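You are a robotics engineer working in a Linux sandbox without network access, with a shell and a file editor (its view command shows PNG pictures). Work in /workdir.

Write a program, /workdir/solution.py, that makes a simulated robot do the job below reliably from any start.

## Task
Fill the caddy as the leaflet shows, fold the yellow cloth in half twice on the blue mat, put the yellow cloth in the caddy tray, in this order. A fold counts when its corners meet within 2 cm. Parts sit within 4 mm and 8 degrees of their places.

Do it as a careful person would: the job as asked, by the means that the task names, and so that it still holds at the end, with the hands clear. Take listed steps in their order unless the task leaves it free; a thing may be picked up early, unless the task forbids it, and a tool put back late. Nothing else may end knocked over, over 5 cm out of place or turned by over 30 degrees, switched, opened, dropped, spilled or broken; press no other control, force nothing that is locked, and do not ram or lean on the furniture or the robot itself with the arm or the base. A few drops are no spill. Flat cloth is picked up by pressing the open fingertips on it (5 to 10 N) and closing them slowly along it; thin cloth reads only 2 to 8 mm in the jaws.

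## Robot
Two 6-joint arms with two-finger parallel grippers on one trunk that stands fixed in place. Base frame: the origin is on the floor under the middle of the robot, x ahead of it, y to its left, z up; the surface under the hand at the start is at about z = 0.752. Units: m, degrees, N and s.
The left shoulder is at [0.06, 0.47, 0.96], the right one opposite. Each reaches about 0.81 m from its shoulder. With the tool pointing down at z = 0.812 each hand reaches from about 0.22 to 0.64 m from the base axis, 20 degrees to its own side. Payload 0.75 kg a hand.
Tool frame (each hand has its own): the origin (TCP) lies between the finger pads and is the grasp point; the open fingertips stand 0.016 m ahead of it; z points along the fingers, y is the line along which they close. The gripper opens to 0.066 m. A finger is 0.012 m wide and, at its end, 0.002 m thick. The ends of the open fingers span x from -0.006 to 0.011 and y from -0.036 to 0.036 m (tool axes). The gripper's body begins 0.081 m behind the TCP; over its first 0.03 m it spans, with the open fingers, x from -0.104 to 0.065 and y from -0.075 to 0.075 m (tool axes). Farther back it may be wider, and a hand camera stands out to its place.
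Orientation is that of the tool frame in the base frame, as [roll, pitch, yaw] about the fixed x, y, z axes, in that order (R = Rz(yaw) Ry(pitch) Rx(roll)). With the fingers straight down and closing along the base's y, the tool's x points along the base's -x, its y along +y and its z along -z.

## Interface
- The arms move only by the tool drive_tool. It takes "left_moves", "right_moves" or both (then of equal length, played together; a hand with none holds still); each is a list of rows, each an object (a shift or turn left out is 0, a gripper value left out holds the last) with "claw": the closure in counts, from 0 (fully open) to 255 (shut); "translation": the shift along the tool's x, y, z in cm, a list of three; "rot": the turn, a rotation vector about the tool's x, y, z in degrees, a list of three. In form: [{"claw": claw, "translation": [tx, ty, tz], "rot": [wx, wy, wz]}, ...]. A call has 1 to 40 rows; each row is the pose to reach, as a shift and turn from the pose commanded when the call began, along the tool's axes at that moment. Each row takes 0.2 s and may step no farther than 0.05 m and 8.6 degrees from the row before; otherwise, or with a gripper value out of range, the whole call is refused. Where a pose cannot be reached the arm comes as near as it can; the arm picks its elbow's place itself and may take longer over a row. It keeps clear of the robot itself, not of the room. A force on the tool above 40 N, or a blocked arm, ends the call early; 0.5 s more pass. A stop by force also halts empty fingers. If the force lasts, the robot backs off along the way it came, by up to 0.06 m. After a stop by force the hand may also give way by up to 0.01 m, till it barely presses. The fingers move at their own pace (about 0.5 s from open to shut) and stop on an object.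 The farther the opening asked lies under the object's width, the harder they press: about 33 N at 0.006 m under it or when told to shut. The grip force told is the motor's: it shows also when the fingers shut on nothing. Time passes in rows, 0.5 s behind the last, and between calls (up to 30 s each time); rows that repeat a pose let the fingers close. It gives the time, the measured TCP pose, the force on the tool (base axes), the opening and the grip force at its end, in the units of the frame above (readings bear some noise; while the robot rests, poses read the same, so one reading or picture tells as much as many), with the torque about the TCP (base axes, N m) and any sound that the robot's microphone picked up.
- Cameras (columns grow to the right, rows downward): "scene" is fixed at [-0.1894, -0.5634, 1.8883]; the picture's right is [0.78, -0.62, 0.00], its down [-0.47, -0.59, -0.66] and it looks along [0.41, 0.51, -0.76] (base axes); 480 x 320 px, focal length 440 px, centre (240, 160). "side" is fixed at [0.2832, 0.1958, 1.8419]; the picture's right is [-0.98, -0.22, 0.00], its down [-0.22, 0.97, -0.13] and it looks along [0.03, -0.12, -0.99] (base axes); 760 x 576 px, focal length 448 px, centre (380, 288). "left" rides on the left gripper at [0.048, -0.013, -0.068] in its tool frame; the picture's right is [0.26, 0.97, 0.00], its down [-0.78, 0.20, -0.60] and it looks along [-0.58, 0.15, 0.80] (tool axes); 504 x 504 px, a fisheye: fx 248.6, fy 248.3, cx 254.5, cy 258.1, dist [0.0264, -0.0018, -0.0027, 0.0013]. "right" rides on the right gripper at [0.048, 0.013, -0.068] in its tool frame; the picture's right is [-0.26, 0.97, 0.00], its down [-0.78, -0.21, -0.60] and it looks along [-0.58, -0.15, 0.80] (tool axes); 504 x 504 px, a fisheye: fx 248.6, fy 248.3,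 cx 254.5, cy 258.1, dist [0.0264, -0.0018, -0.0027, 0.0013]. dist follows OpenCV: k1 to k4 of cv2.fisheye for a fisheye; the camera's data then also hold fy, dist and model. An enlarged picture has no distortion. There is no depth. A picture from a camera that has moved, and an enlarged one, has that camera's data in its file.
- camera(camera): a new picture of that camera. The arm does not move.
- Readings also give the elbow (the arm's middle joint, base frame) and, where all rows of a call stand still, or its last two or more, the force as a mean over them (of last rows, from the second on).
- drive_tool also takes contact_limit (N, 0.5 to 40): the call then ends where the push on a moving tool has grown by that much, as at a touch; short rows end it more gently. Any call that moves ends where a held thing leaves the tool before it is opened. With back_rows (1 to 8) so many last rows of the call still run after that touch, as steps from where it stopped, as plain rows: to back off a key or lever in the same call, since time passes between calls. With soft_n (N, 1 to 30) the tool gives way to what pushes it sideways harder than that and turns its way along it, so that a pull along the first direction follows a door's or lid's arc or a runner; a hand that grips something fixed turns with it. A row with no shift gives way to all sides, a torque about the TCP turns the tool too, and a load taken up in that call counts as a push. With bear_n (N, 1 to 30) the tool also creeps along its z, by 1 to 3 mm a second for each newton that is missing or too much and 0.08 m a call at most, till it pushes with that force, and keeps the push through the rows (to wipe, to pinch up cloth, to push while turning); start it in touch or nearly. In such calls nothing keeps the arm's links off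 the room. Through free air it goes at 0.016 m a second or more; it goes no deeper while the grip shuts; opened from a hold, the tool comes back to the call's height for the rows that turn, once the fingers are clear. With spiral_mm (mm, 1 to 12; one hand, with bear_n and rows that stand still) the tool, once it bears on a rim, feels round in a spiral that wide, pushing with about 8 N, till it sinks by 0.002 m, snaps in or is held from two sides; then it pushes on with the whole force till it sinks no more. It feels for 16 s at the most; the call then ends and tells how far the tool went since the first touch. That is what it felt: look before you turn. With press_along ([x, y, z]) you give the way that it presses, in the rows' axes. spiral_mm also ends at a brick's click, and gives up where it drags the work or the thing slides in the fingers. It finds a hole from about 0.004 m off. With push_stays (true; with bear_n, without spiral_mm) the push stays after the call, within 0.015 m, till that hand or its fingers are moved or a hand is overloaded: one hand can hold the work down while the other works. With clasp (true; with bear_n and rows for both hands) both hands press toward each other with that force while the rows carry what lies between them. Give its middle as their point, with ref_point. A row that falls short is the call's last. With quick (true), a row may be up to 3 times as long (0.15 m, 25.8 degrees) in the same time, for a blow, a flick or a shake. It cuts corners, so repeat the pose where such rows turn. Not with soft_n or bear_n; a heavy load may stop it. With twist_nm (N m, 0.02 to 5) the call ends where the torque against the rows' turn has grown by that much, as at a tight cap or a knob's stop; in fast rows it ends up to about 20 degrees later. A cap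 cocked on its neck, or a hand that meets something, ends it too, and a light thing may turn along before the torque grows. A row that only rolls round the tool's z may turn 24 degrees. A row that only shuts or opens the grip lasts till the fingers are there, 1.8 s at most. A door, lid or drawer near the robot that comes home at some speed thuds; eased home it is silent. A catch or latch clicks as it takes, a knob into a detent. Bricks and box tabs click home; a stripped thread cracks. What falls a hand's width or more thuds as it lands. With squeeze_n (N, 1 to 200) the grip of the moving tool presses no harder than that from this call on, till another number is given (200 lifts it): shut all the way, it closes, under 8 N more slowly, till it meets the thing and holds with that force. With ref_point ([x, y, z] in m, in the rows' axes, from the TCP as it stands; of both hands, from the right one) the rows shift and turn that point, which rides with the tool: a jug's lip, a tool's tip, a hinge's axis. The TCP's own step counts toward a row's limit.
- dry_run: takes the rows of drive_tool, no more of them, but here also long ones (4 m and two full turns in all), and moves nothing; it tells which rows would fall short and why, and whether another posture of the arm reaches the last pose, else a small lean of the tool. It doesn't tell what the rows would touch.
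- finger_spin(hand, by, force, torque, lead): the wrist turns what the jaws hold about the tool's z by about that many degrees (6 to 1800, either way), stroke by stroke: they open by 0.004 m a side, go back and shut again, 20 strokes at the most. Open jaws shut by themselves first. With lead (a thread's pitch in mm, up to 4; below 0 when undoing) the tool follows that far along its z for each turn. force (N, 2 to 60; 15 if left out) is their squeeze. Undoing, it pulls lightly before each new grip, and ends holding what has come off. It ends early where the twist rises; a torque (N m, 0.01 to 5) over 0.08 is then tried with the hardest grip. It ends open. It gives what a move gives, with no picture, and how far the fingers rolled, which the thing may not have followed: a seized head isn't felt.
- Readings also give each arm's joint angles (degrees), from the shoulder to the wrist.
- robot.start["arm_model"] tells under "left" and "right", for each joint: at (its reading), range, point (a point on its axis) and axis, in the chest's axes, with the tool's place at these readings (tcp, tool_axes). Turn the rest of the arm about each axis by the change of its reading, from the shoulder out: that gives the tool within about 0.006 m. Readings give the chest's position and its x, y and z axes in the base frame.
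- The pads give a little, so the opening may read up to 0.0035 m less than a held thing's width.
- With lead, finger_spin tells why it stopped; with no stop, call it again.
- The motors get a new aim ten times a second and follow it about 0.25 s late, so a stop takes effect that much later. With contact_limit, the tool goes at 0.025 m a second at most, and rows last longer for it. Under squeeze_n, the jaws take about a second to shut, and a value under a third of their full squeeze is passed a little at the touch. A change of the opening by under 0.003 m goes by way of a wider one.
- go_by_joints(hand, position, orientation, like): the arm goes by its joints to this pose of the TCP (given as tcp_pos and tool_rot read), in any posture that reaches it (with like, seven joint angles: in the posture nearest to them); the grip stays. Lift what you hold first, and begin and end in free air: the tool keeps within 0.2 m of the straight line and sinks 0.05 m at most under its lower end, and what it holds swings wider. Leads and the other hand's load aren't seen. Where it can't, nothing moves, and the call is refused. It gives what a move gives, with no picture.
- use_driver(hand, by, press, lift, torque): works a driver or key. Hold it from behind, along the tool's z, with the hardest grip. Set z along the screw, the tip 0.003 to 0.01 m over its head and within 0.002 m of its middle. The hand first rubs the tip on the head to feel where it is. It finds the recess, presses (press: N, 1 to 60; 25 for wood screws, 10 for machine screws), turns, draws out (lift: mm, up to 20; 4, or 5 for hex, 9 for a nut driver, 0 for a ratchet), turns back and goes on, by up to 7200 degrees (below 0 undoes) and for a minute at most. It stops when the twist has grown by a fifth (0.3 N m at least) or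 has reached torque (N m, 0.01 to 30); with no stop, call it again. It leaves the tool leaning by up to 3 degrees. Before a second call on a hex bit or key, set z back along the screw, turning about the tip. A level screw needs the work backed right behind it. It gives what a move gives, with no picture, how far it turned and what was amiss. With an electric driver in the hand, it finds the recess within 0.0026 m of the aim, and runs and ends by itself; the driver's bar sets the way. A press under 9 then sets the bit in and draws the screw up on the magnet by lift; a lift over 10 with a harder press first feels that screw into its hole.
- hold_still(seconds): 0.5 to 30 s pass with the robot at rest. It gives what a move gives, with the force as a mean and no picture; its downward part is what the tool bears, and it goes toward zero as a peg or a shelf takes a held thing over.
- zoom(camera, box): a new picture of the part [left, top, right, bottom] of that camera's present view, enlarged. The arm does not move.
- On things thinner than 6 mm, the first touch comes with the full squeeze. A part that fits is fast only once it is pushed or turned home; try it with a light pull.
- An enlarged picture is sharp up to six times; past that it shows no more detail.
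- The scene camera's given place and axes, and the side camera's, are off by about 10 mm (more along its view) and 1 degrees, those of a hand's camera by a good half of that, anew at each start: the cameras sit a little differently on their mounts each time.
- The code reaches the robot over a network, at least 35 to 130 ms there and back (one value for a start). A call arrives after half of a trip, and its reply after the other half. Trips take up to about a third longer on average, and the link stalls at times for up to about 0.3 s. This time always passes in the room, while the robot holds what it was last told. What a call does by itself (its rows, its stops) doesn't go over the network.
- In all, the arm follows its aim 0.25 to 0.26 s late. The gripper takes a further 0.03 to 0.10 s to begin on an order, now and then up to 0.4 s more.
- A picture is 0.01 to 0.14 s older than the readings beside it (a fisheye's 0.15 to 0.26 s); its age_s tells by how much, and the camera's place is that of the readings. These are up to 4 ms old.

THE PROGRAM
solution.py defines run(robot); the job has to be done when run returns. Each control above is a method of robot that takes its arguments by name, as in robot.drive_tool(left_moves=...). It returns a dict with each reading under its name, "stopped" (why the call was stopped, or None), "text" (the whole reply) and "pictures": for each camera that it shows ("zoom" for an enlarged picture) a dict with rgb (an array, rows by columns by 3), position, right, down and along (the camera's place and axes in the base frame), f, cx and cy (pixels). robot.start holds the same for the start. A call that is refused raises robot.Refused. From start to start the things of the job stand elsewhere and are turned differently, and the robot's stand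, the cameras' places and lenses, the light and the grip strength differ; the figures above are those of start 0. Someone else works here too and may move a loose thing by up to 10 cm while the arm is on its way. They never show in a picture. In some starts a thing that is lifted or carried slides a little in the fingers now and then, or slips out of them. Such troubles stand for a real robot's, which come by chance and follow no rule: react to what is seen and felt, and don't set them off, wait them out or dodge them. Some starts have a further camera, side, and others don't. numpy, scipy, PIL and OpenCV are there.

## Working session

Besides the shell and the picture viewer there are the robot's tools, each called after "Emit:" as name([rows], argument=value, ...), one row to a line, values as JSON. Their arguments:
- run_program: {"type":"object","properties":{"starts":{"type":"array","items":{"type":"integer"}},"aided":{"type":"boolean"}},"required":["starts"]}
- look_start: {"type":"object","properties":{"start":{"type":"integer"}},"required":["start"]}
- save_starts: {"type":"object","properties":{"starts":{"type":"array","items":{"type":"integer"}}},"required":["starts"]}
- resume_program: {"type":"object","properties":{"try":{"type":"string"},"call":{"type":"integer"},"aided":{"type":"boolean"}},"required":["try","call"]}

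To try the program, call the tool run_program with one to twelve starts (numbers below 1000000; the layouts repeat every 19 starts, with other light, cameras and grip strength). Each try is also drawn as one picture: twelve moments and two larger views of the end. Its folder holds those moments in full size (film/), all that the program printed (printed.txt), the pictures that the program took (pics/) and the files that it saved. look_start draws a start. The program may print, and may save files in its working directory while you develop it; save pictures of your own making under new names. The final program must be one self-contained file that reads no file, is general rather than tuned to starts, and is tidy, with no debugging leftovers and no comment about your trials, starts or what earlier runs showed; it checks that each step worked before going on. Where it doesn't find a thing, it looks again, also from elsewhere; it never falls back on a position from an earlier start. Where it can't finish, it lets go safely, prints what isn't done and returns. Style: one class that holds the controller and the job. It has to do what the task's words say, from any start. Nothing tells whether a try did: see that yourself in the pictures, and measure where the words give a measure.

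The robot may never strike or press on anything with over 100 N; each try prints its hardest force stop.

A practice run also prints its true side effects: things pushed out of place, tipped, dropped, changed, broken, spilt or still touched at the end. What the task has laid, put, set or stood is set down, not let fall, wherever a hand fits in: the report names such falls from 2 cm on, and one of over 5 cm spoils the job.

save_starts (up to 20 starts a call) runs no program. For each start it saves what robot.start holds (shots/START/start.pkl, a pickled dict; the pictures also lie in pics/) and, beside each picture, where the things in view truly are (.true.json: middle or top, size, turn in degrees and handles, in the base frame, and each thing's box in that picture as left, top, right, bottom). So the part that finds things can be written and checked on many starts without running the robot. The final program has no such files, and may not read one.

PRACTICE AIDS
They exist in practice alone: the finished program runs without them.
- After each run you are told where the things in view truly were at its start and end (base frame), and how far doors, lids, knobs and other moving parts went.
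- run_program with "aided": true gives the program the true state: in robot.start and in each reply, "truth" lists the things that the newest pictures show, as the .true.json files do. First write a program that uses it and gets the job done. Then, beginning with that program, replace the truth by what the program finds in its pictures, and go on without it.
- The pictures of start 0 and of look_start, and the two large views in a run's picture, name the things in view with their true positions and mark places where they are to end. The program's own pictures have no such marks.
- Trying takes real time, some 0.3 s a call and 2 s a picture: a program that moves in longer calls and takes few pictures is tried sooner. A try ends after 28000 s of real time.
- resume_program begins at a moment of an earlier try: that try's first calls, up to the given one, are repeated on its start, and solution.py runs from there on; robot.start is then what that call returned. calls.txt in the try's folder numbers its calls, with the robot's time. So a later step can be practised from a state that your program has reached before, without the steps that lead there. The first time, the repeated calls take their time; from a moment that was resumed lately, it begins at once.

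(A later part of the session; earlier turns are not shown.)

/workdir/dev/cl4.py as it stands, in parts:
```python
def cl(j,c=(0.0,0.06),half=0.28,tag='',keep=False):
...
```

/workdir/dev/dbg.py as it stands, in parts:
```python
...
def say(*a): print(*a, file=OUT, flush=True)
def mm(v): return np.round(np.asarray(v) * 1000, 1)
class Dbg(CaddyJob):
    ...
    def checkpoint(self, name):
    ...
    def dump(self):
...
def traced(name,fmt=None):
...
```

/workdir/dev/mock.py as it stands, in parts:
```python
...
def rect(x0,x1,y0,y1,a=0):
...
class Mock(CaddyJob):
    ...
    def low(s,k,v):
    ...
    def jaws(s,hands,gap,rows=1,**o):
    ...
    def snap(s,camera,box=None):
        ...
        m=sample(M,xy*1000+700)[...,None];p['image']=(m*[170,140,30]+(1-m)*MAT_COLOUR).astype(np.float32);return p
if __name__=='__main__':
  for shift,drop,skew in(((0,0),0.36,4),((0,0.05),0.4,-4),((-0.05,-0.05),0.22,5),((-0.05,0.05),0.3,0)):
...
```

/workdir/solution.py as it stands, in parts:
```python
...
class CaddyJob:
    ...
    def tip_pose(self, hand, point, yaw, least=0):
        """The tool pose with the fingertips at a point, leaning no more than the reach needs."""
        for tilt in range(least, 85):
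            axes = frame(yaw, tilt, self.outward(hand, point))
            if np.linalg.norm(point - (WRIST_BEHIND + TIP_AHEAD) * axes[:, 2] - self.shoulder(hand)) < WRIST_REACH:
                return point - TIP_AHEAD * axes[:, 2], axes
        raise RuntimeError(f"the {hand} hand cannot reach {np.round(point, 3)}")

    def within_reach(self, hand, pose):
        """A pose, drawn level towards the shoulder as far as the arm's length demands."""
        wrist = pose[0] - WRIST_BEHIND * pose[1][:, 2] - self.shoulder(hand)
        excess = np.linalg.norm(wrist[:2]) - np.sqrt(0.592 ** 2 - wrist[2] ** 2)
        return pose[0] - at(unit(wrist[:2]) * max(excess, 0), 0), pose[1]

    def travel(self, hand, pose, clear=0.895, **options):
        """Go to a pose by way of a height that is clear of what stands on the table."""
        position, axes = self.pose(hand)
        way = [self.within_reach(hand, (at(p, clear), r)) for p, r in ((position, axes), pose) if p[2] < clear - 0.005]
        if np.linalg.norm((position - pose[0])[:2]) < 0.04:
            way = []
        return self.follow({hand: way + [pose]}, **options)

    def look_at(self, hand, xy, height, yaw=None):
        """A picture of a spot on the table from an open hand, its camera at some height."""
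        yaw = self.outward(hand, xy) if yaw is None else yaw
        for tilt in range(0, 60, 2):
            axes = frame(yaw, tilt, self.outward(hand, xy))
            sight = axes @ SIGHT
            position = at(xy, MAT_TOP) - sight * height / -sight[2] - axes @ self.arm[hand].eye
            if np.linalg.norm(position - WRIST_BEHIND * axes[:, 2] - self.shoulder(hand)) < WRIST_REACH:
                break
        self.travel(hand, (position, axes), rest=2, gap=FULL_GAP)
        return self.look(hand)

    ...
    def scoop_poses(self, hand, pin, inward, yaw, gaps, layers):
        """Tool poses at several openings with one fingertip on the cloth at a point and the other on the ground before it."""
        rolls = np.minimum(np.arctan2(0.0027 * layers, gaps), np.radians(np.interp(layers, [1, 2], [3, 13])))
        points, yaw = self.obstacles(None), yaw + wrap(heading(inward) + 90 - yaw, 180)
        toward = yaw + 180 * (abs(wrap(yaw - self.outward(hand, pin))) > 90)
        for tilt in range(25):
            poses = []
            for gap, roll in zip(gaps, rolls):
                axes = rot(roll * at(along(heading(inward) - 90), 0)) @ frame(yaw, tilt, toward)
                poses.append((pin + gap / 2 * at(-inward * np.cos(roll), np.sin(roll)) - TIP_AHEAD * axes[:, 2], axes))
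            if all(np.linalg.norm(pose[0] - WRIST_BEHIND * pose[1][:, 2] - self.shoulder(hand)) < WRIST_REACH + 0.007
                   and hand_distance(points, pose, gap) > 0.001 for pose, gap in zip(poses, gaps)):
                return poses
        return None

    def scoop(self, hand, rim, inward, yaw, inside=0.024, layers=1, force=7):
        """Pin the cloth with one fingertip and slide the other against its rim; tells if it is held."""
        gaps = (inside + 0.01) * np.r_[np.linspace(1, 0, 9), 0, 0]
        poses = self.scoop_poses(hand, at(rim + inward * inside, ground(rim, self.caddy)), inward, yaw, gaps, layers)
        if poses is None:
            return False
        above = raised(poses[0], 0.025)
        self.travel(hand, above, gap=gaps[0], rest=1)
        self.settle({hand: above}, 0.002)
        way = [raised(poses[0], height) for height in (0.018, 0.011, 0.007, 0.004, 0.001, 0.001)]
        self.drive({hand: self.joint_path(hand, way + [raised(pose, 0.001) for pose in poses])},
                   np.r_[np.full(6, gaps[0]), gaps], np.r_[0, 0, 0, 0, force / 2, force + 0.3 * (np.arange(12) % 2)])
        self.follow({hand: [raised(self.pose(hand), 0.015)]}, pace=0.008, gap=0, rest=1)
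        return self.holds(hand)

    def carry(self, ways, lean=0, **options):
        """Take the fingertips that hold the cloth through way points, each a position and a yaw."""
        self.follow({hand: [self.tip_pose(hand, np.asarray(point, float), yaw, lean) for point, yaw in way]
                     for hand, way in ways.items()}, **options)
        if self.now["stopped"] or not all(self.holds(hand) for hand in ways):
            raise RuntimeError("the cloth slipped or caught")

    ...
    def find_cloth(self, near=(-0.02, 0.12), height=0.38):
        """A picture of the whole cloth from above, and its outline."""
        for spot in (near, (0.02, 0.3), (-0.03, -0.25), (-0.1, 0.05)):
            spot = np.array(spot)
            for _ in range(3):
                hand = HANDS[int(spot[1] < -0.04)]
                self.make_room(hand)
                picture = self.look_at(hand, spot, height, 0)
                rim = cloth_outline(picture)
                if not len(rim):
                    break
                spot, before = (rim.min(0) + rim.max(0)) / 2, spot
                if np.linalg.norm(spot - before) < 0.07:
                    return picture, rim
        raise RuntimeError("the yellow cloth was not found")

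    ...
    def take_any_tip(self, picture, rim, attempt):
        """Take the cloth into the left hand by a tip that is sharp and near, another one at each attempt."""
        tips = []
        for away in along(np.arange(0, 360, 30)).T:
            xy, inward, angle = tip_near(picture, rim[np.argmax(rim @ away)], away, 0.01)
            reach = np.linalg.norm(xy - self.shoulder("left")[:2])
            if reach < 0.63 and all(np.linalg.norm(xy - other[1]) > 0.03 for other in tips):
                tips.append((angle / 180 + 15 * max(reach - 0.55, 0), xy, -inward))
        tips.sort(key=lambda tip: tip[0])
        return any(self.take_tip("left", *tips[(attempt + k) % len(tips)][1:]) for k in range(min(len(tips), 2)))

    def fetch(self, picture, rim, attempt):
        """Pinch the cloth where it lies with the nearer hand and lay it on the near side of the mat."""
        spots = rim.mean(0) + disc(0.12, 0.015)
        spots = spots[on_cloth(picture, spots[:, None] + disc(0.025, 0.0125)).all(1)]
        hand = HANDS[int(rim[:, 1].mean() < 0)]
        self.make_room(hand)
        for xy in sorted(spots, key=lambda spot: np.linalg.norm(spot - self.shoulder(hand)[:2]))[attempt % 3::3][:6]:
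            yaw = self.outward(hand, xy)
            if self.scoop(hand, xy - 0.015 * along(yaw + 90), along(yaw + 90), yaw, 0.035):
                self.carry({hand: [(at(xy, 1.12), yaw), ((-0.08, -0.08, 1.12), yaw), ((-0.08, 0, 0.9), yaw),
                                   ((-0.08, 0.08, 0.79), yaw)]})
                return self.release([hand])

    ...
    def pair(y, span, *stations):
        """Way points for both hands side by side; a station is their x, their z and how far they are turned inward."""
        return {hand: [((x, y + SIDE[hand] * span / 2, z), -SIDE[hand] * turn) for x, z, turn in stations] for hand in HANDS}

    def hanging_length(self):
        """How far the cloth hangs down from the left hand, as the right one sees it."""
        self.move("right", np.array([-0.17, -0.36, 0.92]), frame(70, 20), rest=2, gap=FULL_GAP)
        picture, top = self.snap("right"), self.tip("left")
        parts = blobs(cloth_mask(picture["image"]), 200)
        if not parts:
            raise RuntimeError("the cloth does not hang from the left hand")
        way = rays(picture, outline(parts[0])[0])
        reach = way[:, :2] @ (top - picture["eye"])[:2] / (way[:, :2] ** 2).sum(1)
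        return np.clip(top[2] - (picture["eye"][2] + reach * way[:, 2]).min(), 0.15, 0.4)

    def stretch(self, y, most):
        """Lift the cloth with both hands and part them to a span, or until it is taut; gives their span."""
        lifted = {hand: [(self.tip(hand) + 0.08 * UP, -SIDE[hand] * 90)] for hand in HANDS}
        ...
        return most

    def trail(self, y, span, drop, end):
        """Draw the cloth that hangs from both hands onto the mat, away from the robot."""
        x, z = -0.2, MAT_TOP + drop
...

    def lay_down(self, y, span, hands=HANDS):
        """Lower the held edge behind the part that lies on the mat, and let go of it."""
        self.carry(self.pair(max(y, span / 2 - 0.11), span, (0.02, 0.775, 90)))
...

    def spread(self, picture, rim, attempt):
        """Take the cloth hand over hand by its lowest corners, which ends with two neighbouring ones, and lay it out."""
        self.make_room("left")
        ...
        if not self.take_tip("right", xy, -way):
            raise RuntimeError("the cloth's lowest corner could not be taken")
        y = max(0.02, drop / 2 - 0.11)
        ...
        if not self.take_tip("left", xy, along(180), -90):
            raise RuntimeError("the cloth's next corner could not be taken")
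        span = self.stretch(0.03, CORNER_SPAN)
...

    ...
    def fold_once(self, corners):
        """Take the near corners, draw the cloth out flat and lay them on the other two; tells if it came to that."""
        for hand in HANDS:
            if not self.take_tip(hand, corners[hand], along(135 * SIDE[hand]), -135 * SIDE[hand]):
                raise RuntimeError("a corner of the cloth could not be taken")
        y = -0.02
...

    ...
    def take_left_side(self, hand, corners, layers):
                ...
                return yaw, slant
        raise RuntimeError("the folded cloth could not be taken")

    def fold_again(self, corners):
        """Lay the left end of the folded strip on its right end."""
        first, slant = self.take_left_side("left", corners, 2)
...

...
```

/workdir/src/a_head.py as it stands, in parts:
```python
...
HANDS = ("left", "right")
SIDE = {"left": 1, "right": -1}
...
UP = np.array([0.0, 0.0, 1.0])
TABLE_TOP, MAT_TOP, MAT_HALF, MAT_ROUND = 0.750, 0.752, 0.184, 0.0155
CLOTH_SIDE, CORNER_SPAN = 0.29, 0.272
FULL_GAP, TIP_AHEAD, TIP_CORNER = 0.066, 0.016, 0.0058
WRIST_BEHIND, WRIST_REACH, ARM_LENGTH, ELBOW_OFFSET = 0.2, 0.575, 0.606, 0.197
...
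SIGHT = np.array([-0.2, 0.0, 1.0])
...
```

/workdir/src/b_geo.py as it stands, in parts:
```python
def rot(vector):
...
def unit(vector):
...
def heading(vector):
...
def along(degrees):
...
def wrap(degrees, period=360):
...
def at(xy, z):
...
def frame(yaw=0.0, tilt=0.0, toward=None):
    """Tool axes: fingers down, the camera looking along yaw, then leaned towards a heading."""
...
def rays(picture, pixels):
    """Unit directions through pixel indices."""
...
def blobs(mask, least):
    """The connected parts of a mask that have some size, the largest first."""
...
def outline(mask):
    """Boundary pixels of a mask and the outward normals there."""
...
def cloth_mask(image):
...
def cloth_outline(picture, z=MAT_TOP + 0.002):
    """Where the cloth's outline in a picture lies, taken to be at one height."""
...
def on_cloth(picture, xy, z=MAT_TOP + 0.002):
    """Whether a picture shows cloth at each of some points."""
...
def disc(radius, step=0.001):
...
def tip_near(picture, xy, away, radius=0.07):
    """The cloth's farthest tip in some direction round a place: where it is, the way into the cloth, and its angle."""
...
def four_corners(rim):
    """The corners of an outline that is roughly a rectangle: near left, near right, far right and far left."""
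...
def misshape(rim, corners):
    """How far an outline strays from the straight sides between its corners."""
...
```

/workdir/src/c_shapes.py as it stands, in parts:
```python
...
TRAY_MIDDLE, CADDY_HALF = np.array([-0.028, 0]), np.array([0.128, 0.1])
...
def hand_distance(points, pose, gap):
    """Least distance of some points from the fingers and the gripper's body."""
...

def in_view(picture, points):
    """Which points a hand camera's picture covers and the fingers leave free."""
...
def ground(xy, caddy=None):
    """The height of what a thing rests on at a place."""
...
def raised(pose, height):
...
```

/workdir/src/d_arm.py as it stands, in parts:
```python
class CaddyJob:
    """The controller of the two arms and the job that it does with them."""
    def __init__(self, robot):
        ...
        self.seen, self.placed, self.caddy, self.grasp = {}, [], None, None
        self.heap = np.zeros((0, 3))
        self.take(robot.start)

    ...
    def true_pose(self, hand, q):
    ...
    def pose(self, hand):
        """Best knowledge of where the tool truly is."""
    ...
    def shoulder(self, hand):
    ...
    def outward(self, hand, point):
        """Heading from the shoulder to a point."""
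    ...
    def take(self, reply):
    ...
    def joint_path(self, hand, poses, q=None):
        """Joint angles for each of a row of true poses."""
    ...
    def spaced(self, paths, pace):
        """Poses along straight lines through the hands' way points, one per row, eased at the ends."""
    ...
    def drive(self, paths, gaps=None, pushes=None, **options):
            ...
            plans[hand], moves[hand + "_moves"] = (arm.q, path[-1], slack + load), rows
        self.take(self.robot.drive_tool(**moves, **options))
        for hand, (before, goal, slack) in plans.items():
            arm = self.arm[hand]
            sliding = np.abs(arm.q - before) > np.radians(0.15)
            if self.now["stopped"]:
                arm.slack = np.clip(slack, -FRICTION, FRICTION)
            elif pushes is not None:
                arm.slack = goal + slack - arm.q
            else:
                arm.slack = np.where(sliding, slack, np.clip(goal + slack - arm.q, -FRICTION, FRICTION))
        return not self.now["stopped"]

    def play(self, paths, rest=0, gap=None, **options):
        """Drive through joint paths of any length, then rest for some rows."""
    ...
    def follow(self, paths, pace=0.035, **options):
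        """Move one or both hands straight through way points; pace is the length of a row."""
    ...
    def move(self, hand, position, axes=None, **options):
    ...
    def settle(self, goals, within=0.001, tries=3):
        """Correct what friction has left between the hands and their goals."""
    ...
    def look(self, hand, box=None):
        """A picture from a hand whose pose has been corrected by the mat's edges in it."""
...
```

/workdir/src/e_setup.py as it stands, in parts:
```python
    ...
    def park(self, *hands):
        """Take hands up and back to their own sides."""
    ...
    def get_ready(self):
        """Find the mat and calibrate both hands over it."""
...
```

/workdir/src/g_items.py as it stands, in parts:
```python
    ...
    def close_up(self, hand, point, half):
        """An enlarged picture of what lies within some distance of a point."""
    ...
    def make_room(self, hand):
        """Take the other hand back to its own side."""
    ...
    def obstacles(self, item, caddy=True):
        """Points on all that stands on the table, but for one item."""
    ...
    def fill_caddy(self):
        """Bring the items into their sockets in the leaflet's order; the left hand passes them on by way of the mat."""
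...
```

```bash
cd /workdir; mkdir -p old/v1; cp src/*.py old/v1/; python3 - <<'E'
import re
def sub(f,a,b,n=1):
    s=open(f).read();assert s.count(a)>=1,(f,a);open(f,'w').write(s.replace(a,b) if n==0 else s.replace(a,b,n))
sub('src/d_arm.py','''        self.take(self.robot.drive_tool(**moves, **options))
        for hand, (before, goal, slack) in plans.items():
            arm = self.arm[hand]
            sliding = np.abs(arm.q - before) > np.radians(0.15)
            if self.now["stopped"]:
''','''        self.take(self.robot.drive_tool(**moves, **options))
        short = self.now["stopped"] or any(np.linalg.norm(self.true_pose(hand, path[-1])[0] - self.pose(hand)[0]) > 0.03
                                           for hand, path in paths.items())
        for hand, (before, goal, slack) in plans.items():
            arm = self.arm[hand]
            sliding = np.abs(arm.q - before) > np.radians(0.15)
            if short:
''')
sub('src/d_arm.py','''        return not self.now["stopped"]

    def play''','''        return not short

    def play''')
sub('src/d_arm.py','''        self.heap = np.zeros((0, 3))
''','''        self.heap, self.cloth_at = np.zeros((0, 3)), np.array([0.05, 0.3])
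''')
sub('src/a_head.py','''CLOTH_SIDE, CORNER_SPAN = 0.29, 0.272
''','''CLOTH_SIDE, CORNER_SPAN, FOLD_Y = 0.29, 0.272, 0.015
''')
sub('src/c_shapes.py','''def in_view(picture, points):''','''def hands_apart(first, second):
    """The room between two hands at given poses."""
    body = np.stack(np.meshgrid(np.linspace(-0.104, 0.09, 7), np.linspace(-0.075, 0.075, 6), [-0.081, -0.13, -0.18]), -1)
    return hand_distance(second[0] + body.reshape(-1, 3) @ second[1].T, first, FULL_GAP)


def in_view(picture, points):''')
E
cat > src/f_cloth.py <<'E'

    # Handling cloth

    def tip(self, hand):
        position, axes = self.pose(hand)
        return position + TIP_AHEAD * axes[:, 2]

    def yaw(self, hand):
        return wrap(heading(self.pose(hand)[1][:, 1]) - 90)

    def tip_pose(self, hand, point, yaw, least=0):
        """The tool pose with the fingertips at a point, leaning no more than the reach needs."""
        for tilt in range(least, 85):
            axes = frame(yaw, tilt, self.outward(hand, point))
            if np.linalg.norm(point - (WRIST_BEHIND + TIP_AHEAD) * axes[:, 2] - self.shoulder(hand)) < WRIST_REACH:
                return point - TIP_AHEAD * axes[:, 2], axes
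        raise RuntimeError(f"the {hand} hand cannot reach {np.round(point, 3)}")

    def within_reach(self, hand, pose):
        """A pose, drawn level towards the shoulder as far as the arm's length demands."""
        wrist = pose[0] - WRIST_BEHIND * pose[1][:, 2] - self.shoulder(hand)
        excess = np.linalg.norm(wrist[:2]) - np.sqrt(0.592 ** 2 - wrist[2] ** 2)
        return pose[0] - at(unit(wrist[:2]) * max(excess, 0), 0), pose[1]

    def follow_apart(self, paths, **options):
        """Follow way points unless they would bring the hands together."""
        poses = self.spaced(paths, 0.02)
        count = len(next(iter(poses.values())))
        least = min(hands_apart(*map(self.pose, HANDS)) - 0.002, 0.003)
        if any(hands_apart(*both) < least for both in zip(*[poses.get(hand, [self.pose(hand)] * count) for hand in HANDS])):
            raise RuntimeError("the hands would meet")
        return self.follow(paths, **options)

    def travel(self, hand, pose, clear=0.895, **options):
        """Go to a pose by way of a height that is clear of what stands on the table."""
        position, axes = self.pose(hand)
        way = [self.within_reach(hand, (at(p, clear), r)) for p, r in ((position, axes), pose) if p[2] < clear - 0.005]
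        if np.linalg.norm((position - pose[0])[:2]) < 0.04:
            way = []
        if not self.follow_apart({hand: way + [pose]}, **options):
            raise RuntimeError(f"the {hand} hand was held up")

    def look_at(self, hand, xy, height, yaw=None):
        """A picture of a spot on the table from an open hand, its camera at some height."""
        yaw = self.outward(hand, xy) if yaw is None else yaw
        for tilt in range(0, 60, 2):
            axes = frame(yaw, tilt, self.outward(hand, xy))
            sight = axes @ SIGHT
            position = at(xy, MAT_TOP) - sight * height / -sight[2] - axes @ self.arm[hand].eye
            if np.linalg.norm(position - WRIST_BEHIND * axes[:, 2] - self.shoulder(hand)) < WRIST_REACH:
                break
        self.travel(hand, (position, axes), rest=2, gap=FULL_GAP)
        return self.look(hand)

    def holds(self, hand):
        return self.grip + 0.0006 < self.gap(hand) < 0.012

    def scoop_poses(self, hand, pin, inward, yaw, gaps, layers):
        """Tool poses at several openings with one fingertip on the cloth at a point and the other on the ground before it."""
        thickness, most = self.stack[layers]
        rolls = np.minimum(np.arctan2(thickness, gaps), np.radians(most))
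        points, yaw = self.obstacles(None), yaw + wrap(heading(inward) + 90 - yaw, 180)
        toward = yaw + 180 * (abs(wrap(yaw - self.outward(hand, pin))) > 90)
        for tilt in range(25):
            poses = []
            for gap, roll in zip(gaps, rolls):
                axes = rot(roll * at(along(heading(inward) - 90), 0)) @ frame(yaw, tilt, toward)
                poses.append((pin + gap / 2 * at(-inward * np.cos(roll), np.sin(roll)) - TIP_AHEAD * axes[:, 2], axes))
            if all(np.linalg.norm(pose[0] - WRIST_BEHIND * pose[1][:, 2] - self.shoulder(hand)) < WRIST_REACH + 0.007
                   and hand_distance(points, pose, gap) > 0.001 for pose, gap in zip(poses, gaps)):
                return poses
        return None

    def scoop(self, hand, rim, inward, yaw, inside=0.024, layers=1, force=7):
        """Pin the cloth with one fingertip and slide the other against its rim; tells if it is held."""
        gaps = np.maximum((inside + 0.01) * np.r_[np.linspace(1, 0, 9), 0, 0], self.grip)
        for slant in (0, 15, -15, 30, -30, 40, -40):
            way = along(heading(inward) + slant)
            poses = self.scoop_poses(hand, at(rim + (inward + way) / 2 * inside, ground(rim, self.caddy)), way, yaw, gaps, layers)
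            if poses:
                break
        else:
            return False
        above = raised(poses[0], 0.025)
        self.travel(hand, above, gap=gaps[0], rest=1)
        self.settle({hand: above}, 0.002)
        way = [raised(poses[0], height) for height in (0.018, 0.011, 0.007, 0.004, 0.001, 0.001)]
        self.drive({hand: self.joint_path(hand, way + [raised(pose, 0.001) for pose in poses])},
                   np.r_[np.full(6, gaps[0]), gaps], np.r_[0, 0, 0, 0, force / 2, force + 0.3 * (np.arange(12) % 2)])
        self.follow({hand: [raised(self.pose(hand), 0.015)]}, pace=0.008, gap=self.grip, rest=1)
        return self.holds(hand)

    def carry(self, ways, lean=0, **options):
        """Take the fingertips that hold the cloth through way points, each a position and a yaw."""
        self.carry_poses({hand: [self.tip_pose(hand, np.asarray(point, float), yaw, lean) for point, yaw in way]
                          for hand, way in ways.items()}, **options)

    def carry_poses(self, paths, **options):
        if not self.follow_apart(paths, **options) or not all(self.holds(hand) for hand in paths):
            raise RuntimeError("the cloth slipped or caught")

    def release(self, sweeps, gap=0.028):
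        """Open some hands, sweep each level by some way, and lift them off the cloth."""
        self.jaws(sweeps, gap, 2)
        self.follow({hand: [self.within_reach(hand, (self.pose(hand)[0] + at(sweep * np.ones(2), height), self.pose(hand)[1]))
                            for height in (0.003, 0.06)] for hand, sweep in sweeps.items()}, pace=0.015)

    def put_cloth_down(self):
        """Let go of the cloth, laying it on the mat if it is in the air, and take the hands back."""
        for hand in sorted(HANDS, key=self.holds):
            if self.holds(hand):
                point = self.tip(hand)
                if not self.holds(HANDS[hand == "left"]) and (point[2] > 0.8 or point[1] < -MAT_HALF):
                    high = max(point[2], 0.95)
                    self.follow({hand: [self.tip_pose(hand, spot, self.yaw(hand)) for spot in (
                        at(point, high), np.array([-0.1, 0, high]), np.array([-0.05, 0.02, 0.785]))]})
                    self.cloth_at = np.array([-0.05, 0.02])
                self.release({hand: 0})
            self.park(hand)
E
cat > src/h_spread.py <<'E'

    # Spreading the cloth

    def find_cloth(self, height=0.38):
        """A picture of the whole cloth from above, and its outline."""
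        for spot in (self.cloth_at, (-0.02, 0.12), (0.02, 0.3), (-0.03, -0.25), (-0.1, 0.05)):
            self.cloth_at = np.array(spot)
            for _ in range(3):
                hand = HANDS[int(self.cloth_at[1] < -0.04)]
                self.make_room(hand)
                picture = self.look_at(hand, self.cloth_at, height, 0)
                rim = cloth_outline(picture)
                if not len(rim):
                    break
                self.cloth_at, before = (rim.min(0) + rim.max(0)) / 2, self.cloth_at
                if np.linalg.norm(self.cloth_at - before) < 0.07:
                    return picture, rim
        raise RuntimeError("the yellow cloth was not found")

    def take_tip(self, hand, xy, away, yaw=None, beside=0.0):
        """Look closely at a tip of the cloth that points some way and scoop it up, or the edge beside it; tells if it is held."""
        yaw = self.outward(hand, xy) if yaw is None else yaw
        for inside in (0.024, 0.028, 0.032):
            picture = self.look_at(hand, xy, 0.17, yaw)
            xy, inward, _ = tip_near(picture, xy, away, 0.045)
            rim = xy
            if beside:
                rim, inward, _ = tip_near(picture, xy - beside * away, along(heading(away) - 80), 0.8 * beside)
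            if self.scoop(hand, rim, inward, yaw, inside):
                return True
        return False

    def draw_out(self, xy):
        """Draw the right end of the cloth's near side over the mat to the right hand, which pulls that side straight."""
        self.make_room("left")
        if not self.take_tip("left", xy, along(-125), -35):
            return False
        start, end = self.tip("left"), at(self.shoulder("right")[:2] + [0.275, 0.49], MAT_TOP + 0.01)
        way = heading(start - end)
        self.carry({"left": [(start + share * (end - start) + height * UP, way - 90) for share, height in (
            (0.15, 0.045), (0.8, 0.045), (1, 0))]}, pace=0.025, rest=1)
        self.release({"left": -0.015 * along(way)})
        self.cloth_at = (start + end)[:2] / 2 + [0.06, 0.03]
        return True

    def take_any_tip(self, picture, rim, attempt):
        """Take the cloth into the left hand by a tip that is sharp and near, another one at each attempt."""
        tips = []
        for away in along(np.arange(0, 360, 30)).T:
            xy, inward, angle = tip_near(picture, rim[np.argmax(rim @ away)], away, 0.01)
            reach = np.linalg.norm(xy - self.shoulder("left")[:2])
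            if reach < 0.63 and all(np.linalg.norm(xy - other[1]) > 0.03 for other in tips):
                tips.append((angle / 180 + 15 * max(reach - 0.55, 0), xy, -inward))
        tips.sort(key=lambda tip: tip[0])
        return any(self.take_tip("left", *tips[(attempt + k) % len(tips)][1:]) for k in range(min(len(tips), 2)))

    def fetch(self, picture, rim, attempt):
        """Pinch the cloth where it lies with the nearer hand and lay it on the near side of the mat."""
        spots = rim.mean(0) + disc(0.12, 0.015)
        spots = spots[on_cloth(picture, spots[:, None] + disc(0.025, 0.0125)).all(1)]
        hand = HANDS[int(rim[:, 1].mean() < 0)]
        self.make_room(hand)
        for xy in sorted(spots, key=lambda spot: np.linalg.norm(spot - self.shoulder(hand)[:2]))[attempt % 3::3][:6]:
            yaw = self.outward(hand, xy)
            if self.scoop(hand, xy - 0.015 * along(yaw + 90), along(yaw + 90), yaw, 0.035):
                self.carry({hand: [(at(xy, 1.12), yaw), ((-0.08, -0.08, 1.12), yaw), ((-0.08, 0, 0.9), yaw),
                                   ((-0.08, 0.08, 0.79), yaw)]})
                self.cloth_at = np.array([-0.08, 0.02])
                return self.release({hand: 0})

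    def span(self):
        return np.linalg.norm(self.tip("left") - self.tip("right"))

    @staticmethod
    def pair(y, span, *stations):
        """Way points for both hands side by side; a station is their x, their z and how far they are turned inward."""
        return {hand: [((x, y + SIDE[hand] * span / 2, z), -SIDE[hand] * turn) for x, z, turn in stations] for hand in HANDS}

    def hanging_length(self):
        """How far the cloth hangs down from the left hand, as the right one sees it."""
        self.move("right", np.array([-0.17, -0.36, 0.92]), frame(70, 20), rest=2, gap=FULL_GAP)
        picture, top = self.snap("right"), self.tip("left")
        parts = blobs(cloth_mask(picture["image"]), 200)
        if not parts:
            raise RuntimeError("the cloth does not hang from the left hand")
        way = rays(picture, outline(parts[0])[0])
        reach = way[:, :2] @ (top - picture["eye"])[:2] / (way[:, :2] ** 2).sum(1)
        return np.clip(top[2] - (picture["eye"][2] + reach * way[:, 2]).min(), 0.15, 0.4)

    def stretch(self, y, most):
        """Lift the cloth with both hands and part them to a span, or until it is taut; gives their span."""
        lifted = {hand: [(self.tip(hand) + 0.08 * UP, -SIDE[hand] * 90)] for hand in HANDS}
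        for span in most - np.array([0.045, 0.02, 0]):
            ways = self.pair(y, span, (-0.12, 1.07, 90))
            self.carry({hand: lifted.pop(hand, []) + way for hand, way in ways.items()}, rest=1)
            if span - self.span() > 0.012:
                return self.span() - 0.005
        return most

    def trail(self, y, span, drop, end):
        """Draw the cloth that hangs from both hands onto the mat, away from the robot."""
        x, z = -0.2, MAT_TOP + drop
        self.cloth_at = np.array([-0.05, y])
        self.carry(self.pair(y, span, (x, 1.07, 90), (x, z + 0.008, 90)), rest=2)
        self.carry(self.pair(y, span, (x + 0.07, z - 0.03, 90), (x + 0.16, z - 0.1, 90), (end, 0.84, 90)), pace=0.025, rest=1)

    def lay_down(self, y, span, hands=HANDS):
        """Lower the held edge behind the part that lies on the mat, and let go of it."""
        self.carry(self.pair(y, span, (0.02, 0.775, 90)), 25)
        self.release(dict.fromkeys(hands, 0))

    def spread(self, picture, rim, attempt):
        """Take the cloth hand over hand by its lowest corners, which ends with two neighbouring ones, and lay it out."""
        self.make_room("left")
        if not self.take_any_tip(picture, rim, attempt):
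            return self.fetch(picture, rim, attempt)
        start, way = self.shoulder("right")[:2] + [0.29, 0.37], along(72)
        self.carry({"left": [(self.tip("left") + 0.25 * UP, -30), (at(start, 1.2), -30)]}, rest=1)
        drop = self.hanging_length()
        self.cloth_at = start + 0.2 * way
        self.carry({"left": [(at(start + ahead * way, MAT_TOP + height), -30) for ahead, height in (
            (0, drop + 0.012), (0.09, drop - 0.03), (0.19, drop - 0.1), (drop + 0.04, 0.03))]}, pace=0.025)
        if drop < 0.28:
            return self.release({"left": 0})
        # Held by two opposite corners, the cloth would hang with the other two on top of each other.
        by_corner = drop > 0.37
        xy = tip_near(self.look_at("right", start + 0.07 * way, 0.27), start, -way, 0.25)[0]
        if not self.take_tip("right", xy, -way, beside=0.055 * by_corner):
            raise RuntimeError("the cloth's lowest corner could not be taken")
        hand, span = HANDS[int(by_corner)], drop - 0.02 - 0.035 * by_corner
        y = max(FOLD_Y, span / 2 - 0.115)
        span = self.stretch(y, span)
        self.trail(y, span, 0.24, 0.06)
        self.lay_down(y, span, [hand])
        middle = np.array([-0.1, y + 0.04 * SIDE[hand]])
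        xy = tip_near(self.look_at(hand, middle, 0.3, -90 * SIDE[hand]), middle, along(180), 0.25)[0]
        if not self.take_tip(hand, xy, along(180), -90 * SIDE[hand]):
            raise RuntimeError("the cloth's next corner could not be taken")
        span = self.stretch(FOLD_Y, CORNER_SPAN)
        self.trail(FOLD_Y, span, 0.28, 0.11)
        self.lay_down(FOLD_Y, span)
E
cat > src/i_fold.py <<'E'

    # Folding the cloth

    def fold_once(self, ends):
        """Take the near corners, draw the cloth out flat and lay them on the other two; tells if it came to that."""
        for hand, xy in zip(HANDS, ends):
            if not self.take_tip(hand, xy, along(140 * SIDE[hand]), -135 * SIDE[hand]):
                raise RuntimeError("a corner of the cloth could not be taken")
        span = self.stretch(FOLD_Y, CORNER_SPAN)
        self.trail(FOLD_Y, span, 0.28, 0.1)
        self.carry(self.pair(FOLD_Y, span, (0.055, 0.857, 100), (0.01, 0.862, 110)), pace=0.02, rest=2)
        self.trailing = tips = [tip_near(self.look(hand), np.array([-0.14, FOLD_Y + SIDE[hand] * CLOTH_SIDE / 2]),
                                         along(135 * SIDE[hand]), 0.1) for hand in HANDS]
        edge = tips[0][0] - tips[1][0]
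        if span < CORNER_SPAN - 0.015 or abs(np.linalg.norm(edge) - CLOTH_SIDE) > 0.018 or any(abs(tip[2] - 92) > 20 for tip in tips):
            self.lay_down(FOLD_Y, span)
            return False
        turn = heading(edge) - 90
        inward = {hand: along(turn - 45 * SIDE[hand]) for hand in HANDS}
        goals = {hand: (at(tip[0] + 0.016 * inward[hand], MAT_TOP + 0.008), turn - 135 * SIDE[hand]) for hand, tip in zip(HANDS, tips)}
        self.carry({hand: [(goal + at(back * along(turn), height), yaw + SIDE[hand] * short) for back, height, short in (
            (0.07, 0.08, 10), (0.025, 0.04, 0), (0, 0, 0))] for hand, (goal, yaw) in goals.items()}, self.fold_lean, pace=0.018, rest=1)
        self.settle({hand: self.tip_pose(hand, *goal, self.fold_lean) for hand, goal in goals.items()}, 0.0015)
        self.release({hand: -0.015 * way for hand, way in inward.items()}, 0.02)
        self.cloth_at = (tips[0][0] + tips[1][0]) / 2 + CLOTH_SIDE / 4 * along(turn)
        return True

    def folded(self, picture, rim, folds):
        """The cloth's four corners if it lies as a neat rectangle of the size that some folds give, else None."""
        corners = four_corners(rim)
        sides = np.linalg.norm(corners - np.roll(corners, -1, 0), axis=1)
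        self.measured = sides, misshape(rim, corners)
        if np.abs(sides - CLOTH_SIDE / np.tile([folds, 2], 2)).max() < 0.03 and misshape(rim, corners) < 0.025:
            return corners
        return None

    def take_side(self, hand, ends, layers, way):
        """Scoop up all layers on the hand's own side of the folded cloth, some way from its near end; gives the side's heading."""
        yaw, side = heading(ends[1] - ends[0]), SIDE[hand]
        self.make_room(hand)
        for inside in (0.032, 0.036):
            picture = self.look_at(hand, ends.mean(0), 0.2, 0)
            ends = np.array([tip_near(picture, xy, along(yaw + side * turn), 0.04)[0] for xy, turn in zip(ends, (135, 45))])
            yaw = heading(ends[1] - ends[0])
            spot, out = ends[0] + way * along(yaw), along(yaw + side * 90)
            rim = (cloth_outline(picture) - spot) @ np.array([along(yaw), out]).T
            spot = spot + out * rim[(np.abs(rim) < [0.008, 0.03]).all(1), 1].max(initial=-0.01)
            if self.scoop(hand, spot, -out, yaw, inside, layers):
                return yaw
        raise RuntimeError("the folded cloth could not be taken")

    def fold_again(self, corners):
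        """Lay the left end of the folded strip on its right end."""
        first, last = self.take_side("left", corners[[0, 3]], 2, self.fold_way), heading(corners[2] - corners[1])
        start, yaw = self.tip("left"), self.yaw("left")
        end = at(corners[1] + (self.fold_way - 0.005) * along(last) + 0.024 * along(last + 90), MAT_TOP + 0.012)
        self.carry({"left": [(start + share * (end - start) + height * UP, yaw + share * (last - first)) for share, height in (
            (0.1, 0.05), (0.3, 0.095), (0.5, 0.11), (0.7, 0.095), (0.9, 0.05), (1, 0))]}, pace=0.02, rest=1)
        self.settle({"left": self.tip_pose("left", end, yaw + last - first)}, 0.002, 2)
        self.release({"left": 0.025 * along(last - 90)})
        self.cloth_at = corners[1:3].mean(0) + CLOTH_SIDE / 4 * along(last + 90)

    def tray(self):
        """The middle of the tray's floor and the caddy's heading."""
        origin, axes = self.caddy
        return origin[:2] + axes[:2, :2] @ TRAY_MIDDLE, heading(axes[:, 0])

    def stow(self, corners):
        """Lift the folded cloth by its open side and draw it over the tray's rim onto its floor."""
        first, (middle, last) = self.take_side("right", corners[[1, 2]], 4, self.stow_way), self.tray()
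        start, axes = self.tip("right"), self.pose("right")[1]
        turned_axes = rot(UP * np.radians(last - first)) @ axes
        goal = middle + (self.stow_way - CLOTH_SIDE / 4) * along(last)
        way = [(at(start[:2] + ahead * along(first - 90), z), axes) for ahead, z in ((0.005, 0.8), (0.035, 0.84))]
        way += [(at(goal + ahead * along(last - 90), z), turned_axes) for ahead, z in (
            (-0.06, 0.845), (0, 0.84), (0.026, 0.81), (0.042, 0.782), (0.047, 0.766))]
        self.carry_poses({"right": [(point - TIP_AHEAD * held[:, 2], held) for point, held in way]}, pace=0.018, rest=1)
        self.release({"right": 0.018 * along(last - 90)}, 0.024)
        self.cloth_at = middle

    def fold_and_stow(self):
        """Work on the cloth step by step, each chosen by a new look at it, until it lies folded twice in the tray."""
        folds = rounds = 0
        for attempt in range(self.attempts):
            try:
                picture, rim = self.find_cloth(0.3 if folds else 0.38)
                corners = self.folded(picture, rim, folds) if folds else None
                if corners is None:
                    folds, rounds = 0, rounds + 1
                    ends = [rim[np.argmax(rim @ along(way))] for way in (150, -150)]
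                    both = np.linalg.norm(ends[1] - self.shoulder("right")[:2]) < 0.61 and ends[0][1] - ends[1][1] > 0.22
                    if rounds <= 4 and both:
                        folds = int(self.fold_once(ends))
                    elif rounds > 2 or np.linalg.norm(ends[1] - self.shoulder("left")[:2]) > 0.6 or not self.draw_out(ends[1]):
                        rounds = 1
                        self.spread(picture, rim, attempt)
                elif folds == 1:
                    self.fold_again(corners)
                    folds = 2
                elif np.linalg.norm(corners.mean(0) - self.tray()[0]) > 0.03:
                    self.stow(corners)
                else:
                    return
            except (RuntimeError, self.robot.Refused) as trouble:
                print(trouble)
                self.put_cloth_down()
        raise RuntimeError("the cloth does not lie folded twice in the tray")
E
cat > dev/e27.py <<'E'
import re
def print(*a): say('ERR',*[str(x)[:200] for x in a])
CaddyJob.grip=0.0;CaddyJob.stack={1:(0.0027,3),2:(0.0054,13),4:(0.009,28)};CaddyJob.fold_lean=0;CaddyJob.fold_way=0.0725;CaddyJob.stow_way=0.0725;CaddyJob.attempts=8
traced('scoop',lambda j,r,h,xy,u,*a:(r,mm(xy).round().tolist(),round(heading(u)),'tilt',int(np.degrees(np.arccos(-j.pose(h)[1][2,2]))),j.gap(h),j.now[h+'_gripper_force']))
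traced('stretch',lambda j,r,*a:(int(mm(r)),int(mm(j.span()))));traced('hanging_length',lambda j,r,*a:int(mm(r)))
traced('fold_once',lambda j,r,*a:(r,[(mm(t[0]).round().tolist(),int(t[2])) for t in j.trailing]))
traced('folded',lambda j,r,*a:(r is not None,mm(j.measured[0]).round().tolist(),float(mm(j.measured[1]))))
traced('fetch')
def after(name):
    base=getattr(Dbg,name)
    def f(j,*a,**k):
        r=base(j,*a,**k);cl(j,tag=name);return r
    setattr(Dbg,name,f)
for n in('draw_out','spread','fold_once','fold_again','stow','put_cloth_down'): after(n)
_fo=Dbg.folded
def fo(j,p,rim,folds):
    r=_fo(j,p,rim,folds);j.close_up(p['camera'],at(rim.mean(0),MAT_TOP),0.2/folds+0.01);return r
Dbg.folded=fo
_do=Dbg.draw_out
def do(j,xy):
    g=j.grip;j.grip=0.0005
    try: return _do(j,xy)
    finally: j.grip=g
Dbg.draw_out=do
def variants(j):
    m=re.search(r'start(\d+)',os.getcwd());n=int(m.group(1)) if m else int(abs(j.fixed['scene']['position'][0])*1e4)
    j.grip=[0,0.0005][n%2];j.fold_lean=[0,25][n//2%2];j.fold_way=[0.0725,0.056][(n+n//2+n//4)%2];j.stack={1:(0.0027,3),2:(0.0054,13),4:[(0.009,28),(0.008,20),(0.011,35)][n%3]}
    say('VARIANT',n,os.getcwd(),j.grip,j.fold_lean,j.fold_way,j.stack[4])
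def experiment(j):
    if not j.placed:
        j.get_ready();j.fill_caddy();j.park(*HANDS);j.checkpoint('filled');j.dump();os.rename('log.pkl','items.pkl');del j.pics[:]
    variants(j);cl(j,tag='start');j.fold_and_stow();j.park(*HANDS);cl(j,tag='end')
E
cat > dev/mock2.py <<'E'
from mock import *
CaddyJob.grip=0.0;CaddyJob.stack={1:(0.0027,3),2:(0.0054,13),4:(0.011,35)};CaddyJob.fold_lean=25;CaddyJob.fold_way=0.056;CaddyJob.stow_way=0.0725;CaddyJob.attempts=6
class M2(Mock):
    robot=SimpleNamespace(Refused=KeyError)
    def drive(s,paths,*a,**k):
        r=super().drive(paths,*a,**k);s.low('apart',hands_apart(s.pose('left'),s.pose('right')));return r
    def draw_out(s,xy):
        r=super().draw_out(xy);B=s.shoulder('right')[:2]+[0.268,0.475];s.poly=B+np.array([[0,0],*(0.29*along(35)[None]),*(0.4*along(55)[None]),*(0.29*along(73)[None])]);return r
    def fold_once(s,e):
        r=super().fold_once(e);s.poly=rect(-0.142,0.003,FOLD_Y-0.145,FOLD_Y+0.145,s.skew);return r
    def fold_again(s,c):
        super().fold_again(c);s.poly=rect(-0.142,0.003,FOLD_Y-0.145,FOLD_Y,s.skew)
    def stow(s,c):
        super().stow(c);s.poly=rect(-0.1375,0.0075,-0.3825,-0.2375)
    def hanging_length(s):
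        s.move("right",np.array([-0.17,-0.36,0.92]),frame(70,20),rest=2,gap=FULL_GAP);T=s.shoulder('right')[:2]+[0.31,0.44];s.poly=T+np.array([[0,0],0.07*along(30),0.3*along(65),0.3*along(80),0.07*along(115)]);return s.drop
    def trail(s,y,span,drop,end):
        CaddyJob.trail(s,y,span,drop,end);s.poly=np.array([[-0.08,y],[0.05,y-0.17],[0.05,y+0.17]]) if drop<0.25 else rect(end-0.242,end+0.05,y-0.145,y+0.145,s.skew)
    def put_cloth_down(s):
        print(traceback.format_exc()[-700:]);super().put_cloth_down()
if __name__=='__main__':
  for shift,drop,skew in(((0,0),0.36,4),((0,0.05),0.4,-4),((-0.05,-0.05),0.3,5),((-0.05,0.05),0.39,0)):
    for what in 'fs':
      j=M2(np.array(shift));j.robot=M2.robot;j.drop=drop;j.skew=skew;j.cloth_at=np.array([0.05,0.3])
      try:
        j.poly=np.array([[0,0.376],[0.008,0.272],[0.193,0.209],[0.197,0.414]])
        if what=='f': j.fold_and_stow()
        else: j.spread(*j.find_cloth(),0)
        print('ok',what,round(j.t))
      except Exception: print(traceback.format_exc()[-700:])
      print(shift,{k:(v[0],v[1][:3]) for k,v in j.worst.items() if k in('room','apart','J6','J7') or v[0]<0.003})
E
sed -i 's/^traced(.scoop.*$//' dev/cl4.py; python3 dev/mock2.py
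```

```text
ok f 119
(0, 0) {'J6': (1.376, ['release', 'follow', 'play']), 'J7': (67.054, ['fold_once', 'fold_once', 'take_tip']), 'room': (0.001, ['stow', 'stow', 'take_side']), 'apart': (0.028, ['carry_poses', 'follow_apart', 'follow'])}
Traceback (most recent call last):
  File "/workdir/dev/mock2.py", line 28, in <module>
    else: j.spread(*j.find_cloth(),0)
          ~~~~~~~~^^^^^^^^^^^^^^^^^^^
  File "<string>", line 1454, in spread
  File "<string>", line 1341, in take_tip
  File "<string>", line 926, in look_at
  File "<string>", line 914, in travel
  File "<string>", line 905, in follow_apart
RuntimeError: the hands would meet

(0, 0) {'J6': (13.517, ['follow_apart', 'follow', 'play']), 'J7': (103.294, ['scoop', 'follow', 'play']), 'room': (-0.006, ['follow_apart', 'follow', 'play']), 'apart': (0.076, ['travel', 'follow_apart', 'follow'])}
the left hand cannot reach [-0.12  0.16  0.78]
Traceback (most recent call last):
  File "<string>", line 1551, in fold_and_stow
  File "/workdir/dev/mock2.py", line 10, in fold_once
    r=super().fold_once(e);s.poly=rect(-0.142,0.003,FOLD_Y-0.145,FOLD_Y+0.145,s.skew);return r
  File "<string>", line 1479, in fold_once
  File "<string>", line 969, in carry
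  File "<string>", line 973, in carry_poses
  File "<string>", line 906, in follow_apart
  File "<string>", line 698, in follow
  File "<string>", line 637, in joint_path
RuntimeError: the left hand cannot reach [-0.12  0.16  0.78]

the left hand cannot reach [-0.12  0.16  0.78]
Traceback (most recent call last):
  File "<string>", line 1551, in fold_and_stow
  File "/workdir/dev/mock2.py", line 10, in fold_once
    r=super().fold_once(e);s.poly=rect(-0.142,0.003,FOLD_Y-0.145,FOLD_Y+0.145,s.skew);return r
  File "<string>", line 1479, in fold_once
  File "<string>", line 969, in carry
  File "<string>", line 973, in carry_poses
  File "<string>", line 906, in follow_apart
  File "<string>", line 698, in follow
  File "<string>", line 637, in joint_path
RuntimeError: the left hand cannot reach [-0.12  0.16  0.78]

the left hand cannot reach [-0.12  0.16  0.78]
Traceback (most recent call last):
  File "<string>", line 1551, in fold_and_stow
  File "/workdir/dev/mock2.py", line 10, in fold_once
    r=super().fold_once(e);s.poly=rect(-0.142,0.003,FOLD_Y-0.145,FOLD_Y+0.145,s.skew);return r
  File "<string>", line 1479, in fold_once
  File "<string>", line 969, in carry
  File "<string>", line 973, in carry_poses
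  File "<string>", line 906, in follow_apart
  File "<string>", line 698, in follow
  File "<string>", line 637, in joint_path
RuntimeError: the left hand cannot reach [-0.12  0.16  0.78]

the cloth's next corner could not be taken
Traceback (most recent call last):
  File "<string>", line 1554, in fold_and_stow
  File "<string>", line 1455, in spread
RuntimeError: the cloth's next corner could not be taken

Traceback (most recent call last):
  File "/workdir/dev/mock2.py", line 27, in <module>
    if what=='f': j.fold_and_stow()
                  ~~~~~~~~~~~~~~~^^
  File "<string>", line 1565, in fold_and_stow
RuntimeError: the cloth does not lie folded twice in the tray

(0, 0.05) {'J6': (11.009, ['follow_apart', 'follow', 'play']), 'J7': (67.729, ['fold_once', 'fold_once', 'take_tip']), 'room': (-0.008, ['follow_apart', 'follow', 'play']), 'apart': (0.009, ['take_tip', 'scoop', 'follow'])}
Traceback (most recent call last):
  File "/workdir/dev/mock2.py", line 28, in <module>
    else: j.spread(*j.find_cloth(),0)
          ~~~~~~~~^^^^^^^^^^^^^^^^^^^
  File "<string>", line 1455, in spread
RuntimeError: the cloth's next corner could not be taken

(0, 0.05) {'J6': (11.009, ['follow_apart', 'follow', 'play']), 'J7': (103.027, ['follow_apart', 'follow', 'play']), 'room': (-0.008, ['follow_apart', 'follow', 'play']), 'apart': (0.086, ['travel', 'follow_apart', 'follow'])}
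ok f 119
(-0.05, -0.05) {'J6': (2.532, ['release', 'follow', 'play']), 'J7': (68.014, ['fold_once', 'fold_once', 'take_tip']), 'room': (0.001, ['stow', 'stow', 'take_side']), 'apart': (0.019, ['carry_poses', 'follow_apart', 'follow'])}
Traceback (most recent call last):
  File "/workdir/dev/mock2.py", line 28, in <module>
    else: j.spread(*j.find_cloth(),0)
          ~~~~~~~~^^^^^^^^^^^^^^^^^^^
  File "<string>", line 1454, in spread
  File "<string>", line 1341, in take_tip
  File "<string>", line 926, in look_at
  File "<string>", line 914, in travel
  File "<string>", line 905, in follow_apart
RuntimeError: the hands would meet

(-0.05, -0.05) {'J6': (15.693, ['follow_apart', 'follow', 'play']), 'J7': (103.357, ['scoop', 'follow', 'play']), 'room': (-0.006, ['follow_apart', 'follow', 'play']), 'apart': (0.018, ['travel', 'follow_apart', 'follow'])}
the left hand cannot reach [-0.12  0.15  0.8 ]
Traceback (most recent call last):
  File "<string>", line 1551, in fold_and_stow
  File "/workdir/dev/mock2.py", line 10, in fold_once
    r=super().fold_once(e);s.poly=rect(-0.142,0.003,FOLD_Y-0.145,FOLD_Y+0.145,s.skew);return r
  File "<string>", line 1479, in fold_once
  File "<string>", line 969, in carry
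  File "<string>", line 973, in carry_poses
  File "<string>", line 906, in follow_apart
  File "<string>", line 698, in follow
  File "<string>", line 637, in joint_path
RuntimeError: the left hand cannot reach [-0.12  0.15  0.8 ]

the left hand cannot reach [-0.12  0.15  0.8 ]
Traceback (most recent call last):
  File "<string>", line 1551, in fold_and_stow
  File "/workdir/dev/mock2.py", line 10, in fold_once
    r=super().fold_once(e);s.poly=rect(-0.142,0.003,FOLD_Y-0.145,FOLD_Y+0.145,s.skew);return r
  File "<string>", line 1479, in fold_once
  File "<string>", line 969, in carry
  File "<string>", line 973, in carry_poses
  File "<string>", line 906, in follow_apart
  File "<string>", line 698, in follow
  File "<string>", line 637, in joint_path
RuntimeError: the left hand cannot reach [-0.12  0.15  0.8 ]

the left hand cannot reach [-0.12  0.15  0.8 ]
Traceback (most recent call last):
  File "<string>", line 1551, in fold_and_stow
  File "/workdir/dev/mock2.py", line 10, in fold_once
    r=super().fold_once(e);s.poly=rect(-0.142,0.003,FOLD_Y-0.145,FOLD_Y+0.145,s.skew);return r
  File "<string>", line 1479, in fold_once
  File "<string>", line 969, in carry
  File "<string>", line 973, in carry_poses
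  File "<string>", line 906, in follow_apart
  File "<string>", line 698, in follow
  File "<string>", line 637, in joint_path
RuntimeError: the left hand cannot reach [-0.12  0.15  0.8 ]

the cloth's next corner could not be taken
Traceback (most recent call last):
  File "<string>", line 1554, in fold_and_stow
  File "<string>", line 1455, in spread
RuntimeError: the cloth's next corner could not be taken

Traceback (most recent call last):
  File "/workdir/dev/mock2.py", line 27, in <module>
    if what=='f': j.fold_and_stow()
                  ~~~~~~~~~~~~~~~^^
  File "<string>", line 1565, in fold_and_stow
RuntimeError: the cloth does not lie folded twice in the tray

(-0.05, 0.05) {'J6': (6.161, ['follow_apart', 'follow', 'play']), 'J7': (68.148, ['fold_once', 'fold_once', 'take_tip']), 'room': (-0.011, ['follow_apart', 'follow', 'play']), 'apart': (0.009, ['take_tip', 'scoop', 'follow'])}
Traceback (most recent call last):
  File "/workdir/dev/mock2.py", line 28, in <module>
    else: j.spread(*j.find_cloth(),0)
          ~~~~~~~~^^^^^^^^^^^^^^^^^^^
  File "<string>", line 1455, in spread
RuntimeError: the cloth's next corner could not be taken

(-0.05, 0.05) {'J6': (6.161, ['follow_apart', 'follow', 'play']), 'J7': (106.227, ['follow_apart', 'follow', 'play']), 'room': (-0.011, ['follow_apart', 'follow', 'play']), 'apart': (0.07, ['travel', 'follow_apart', 'follow'])}
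```

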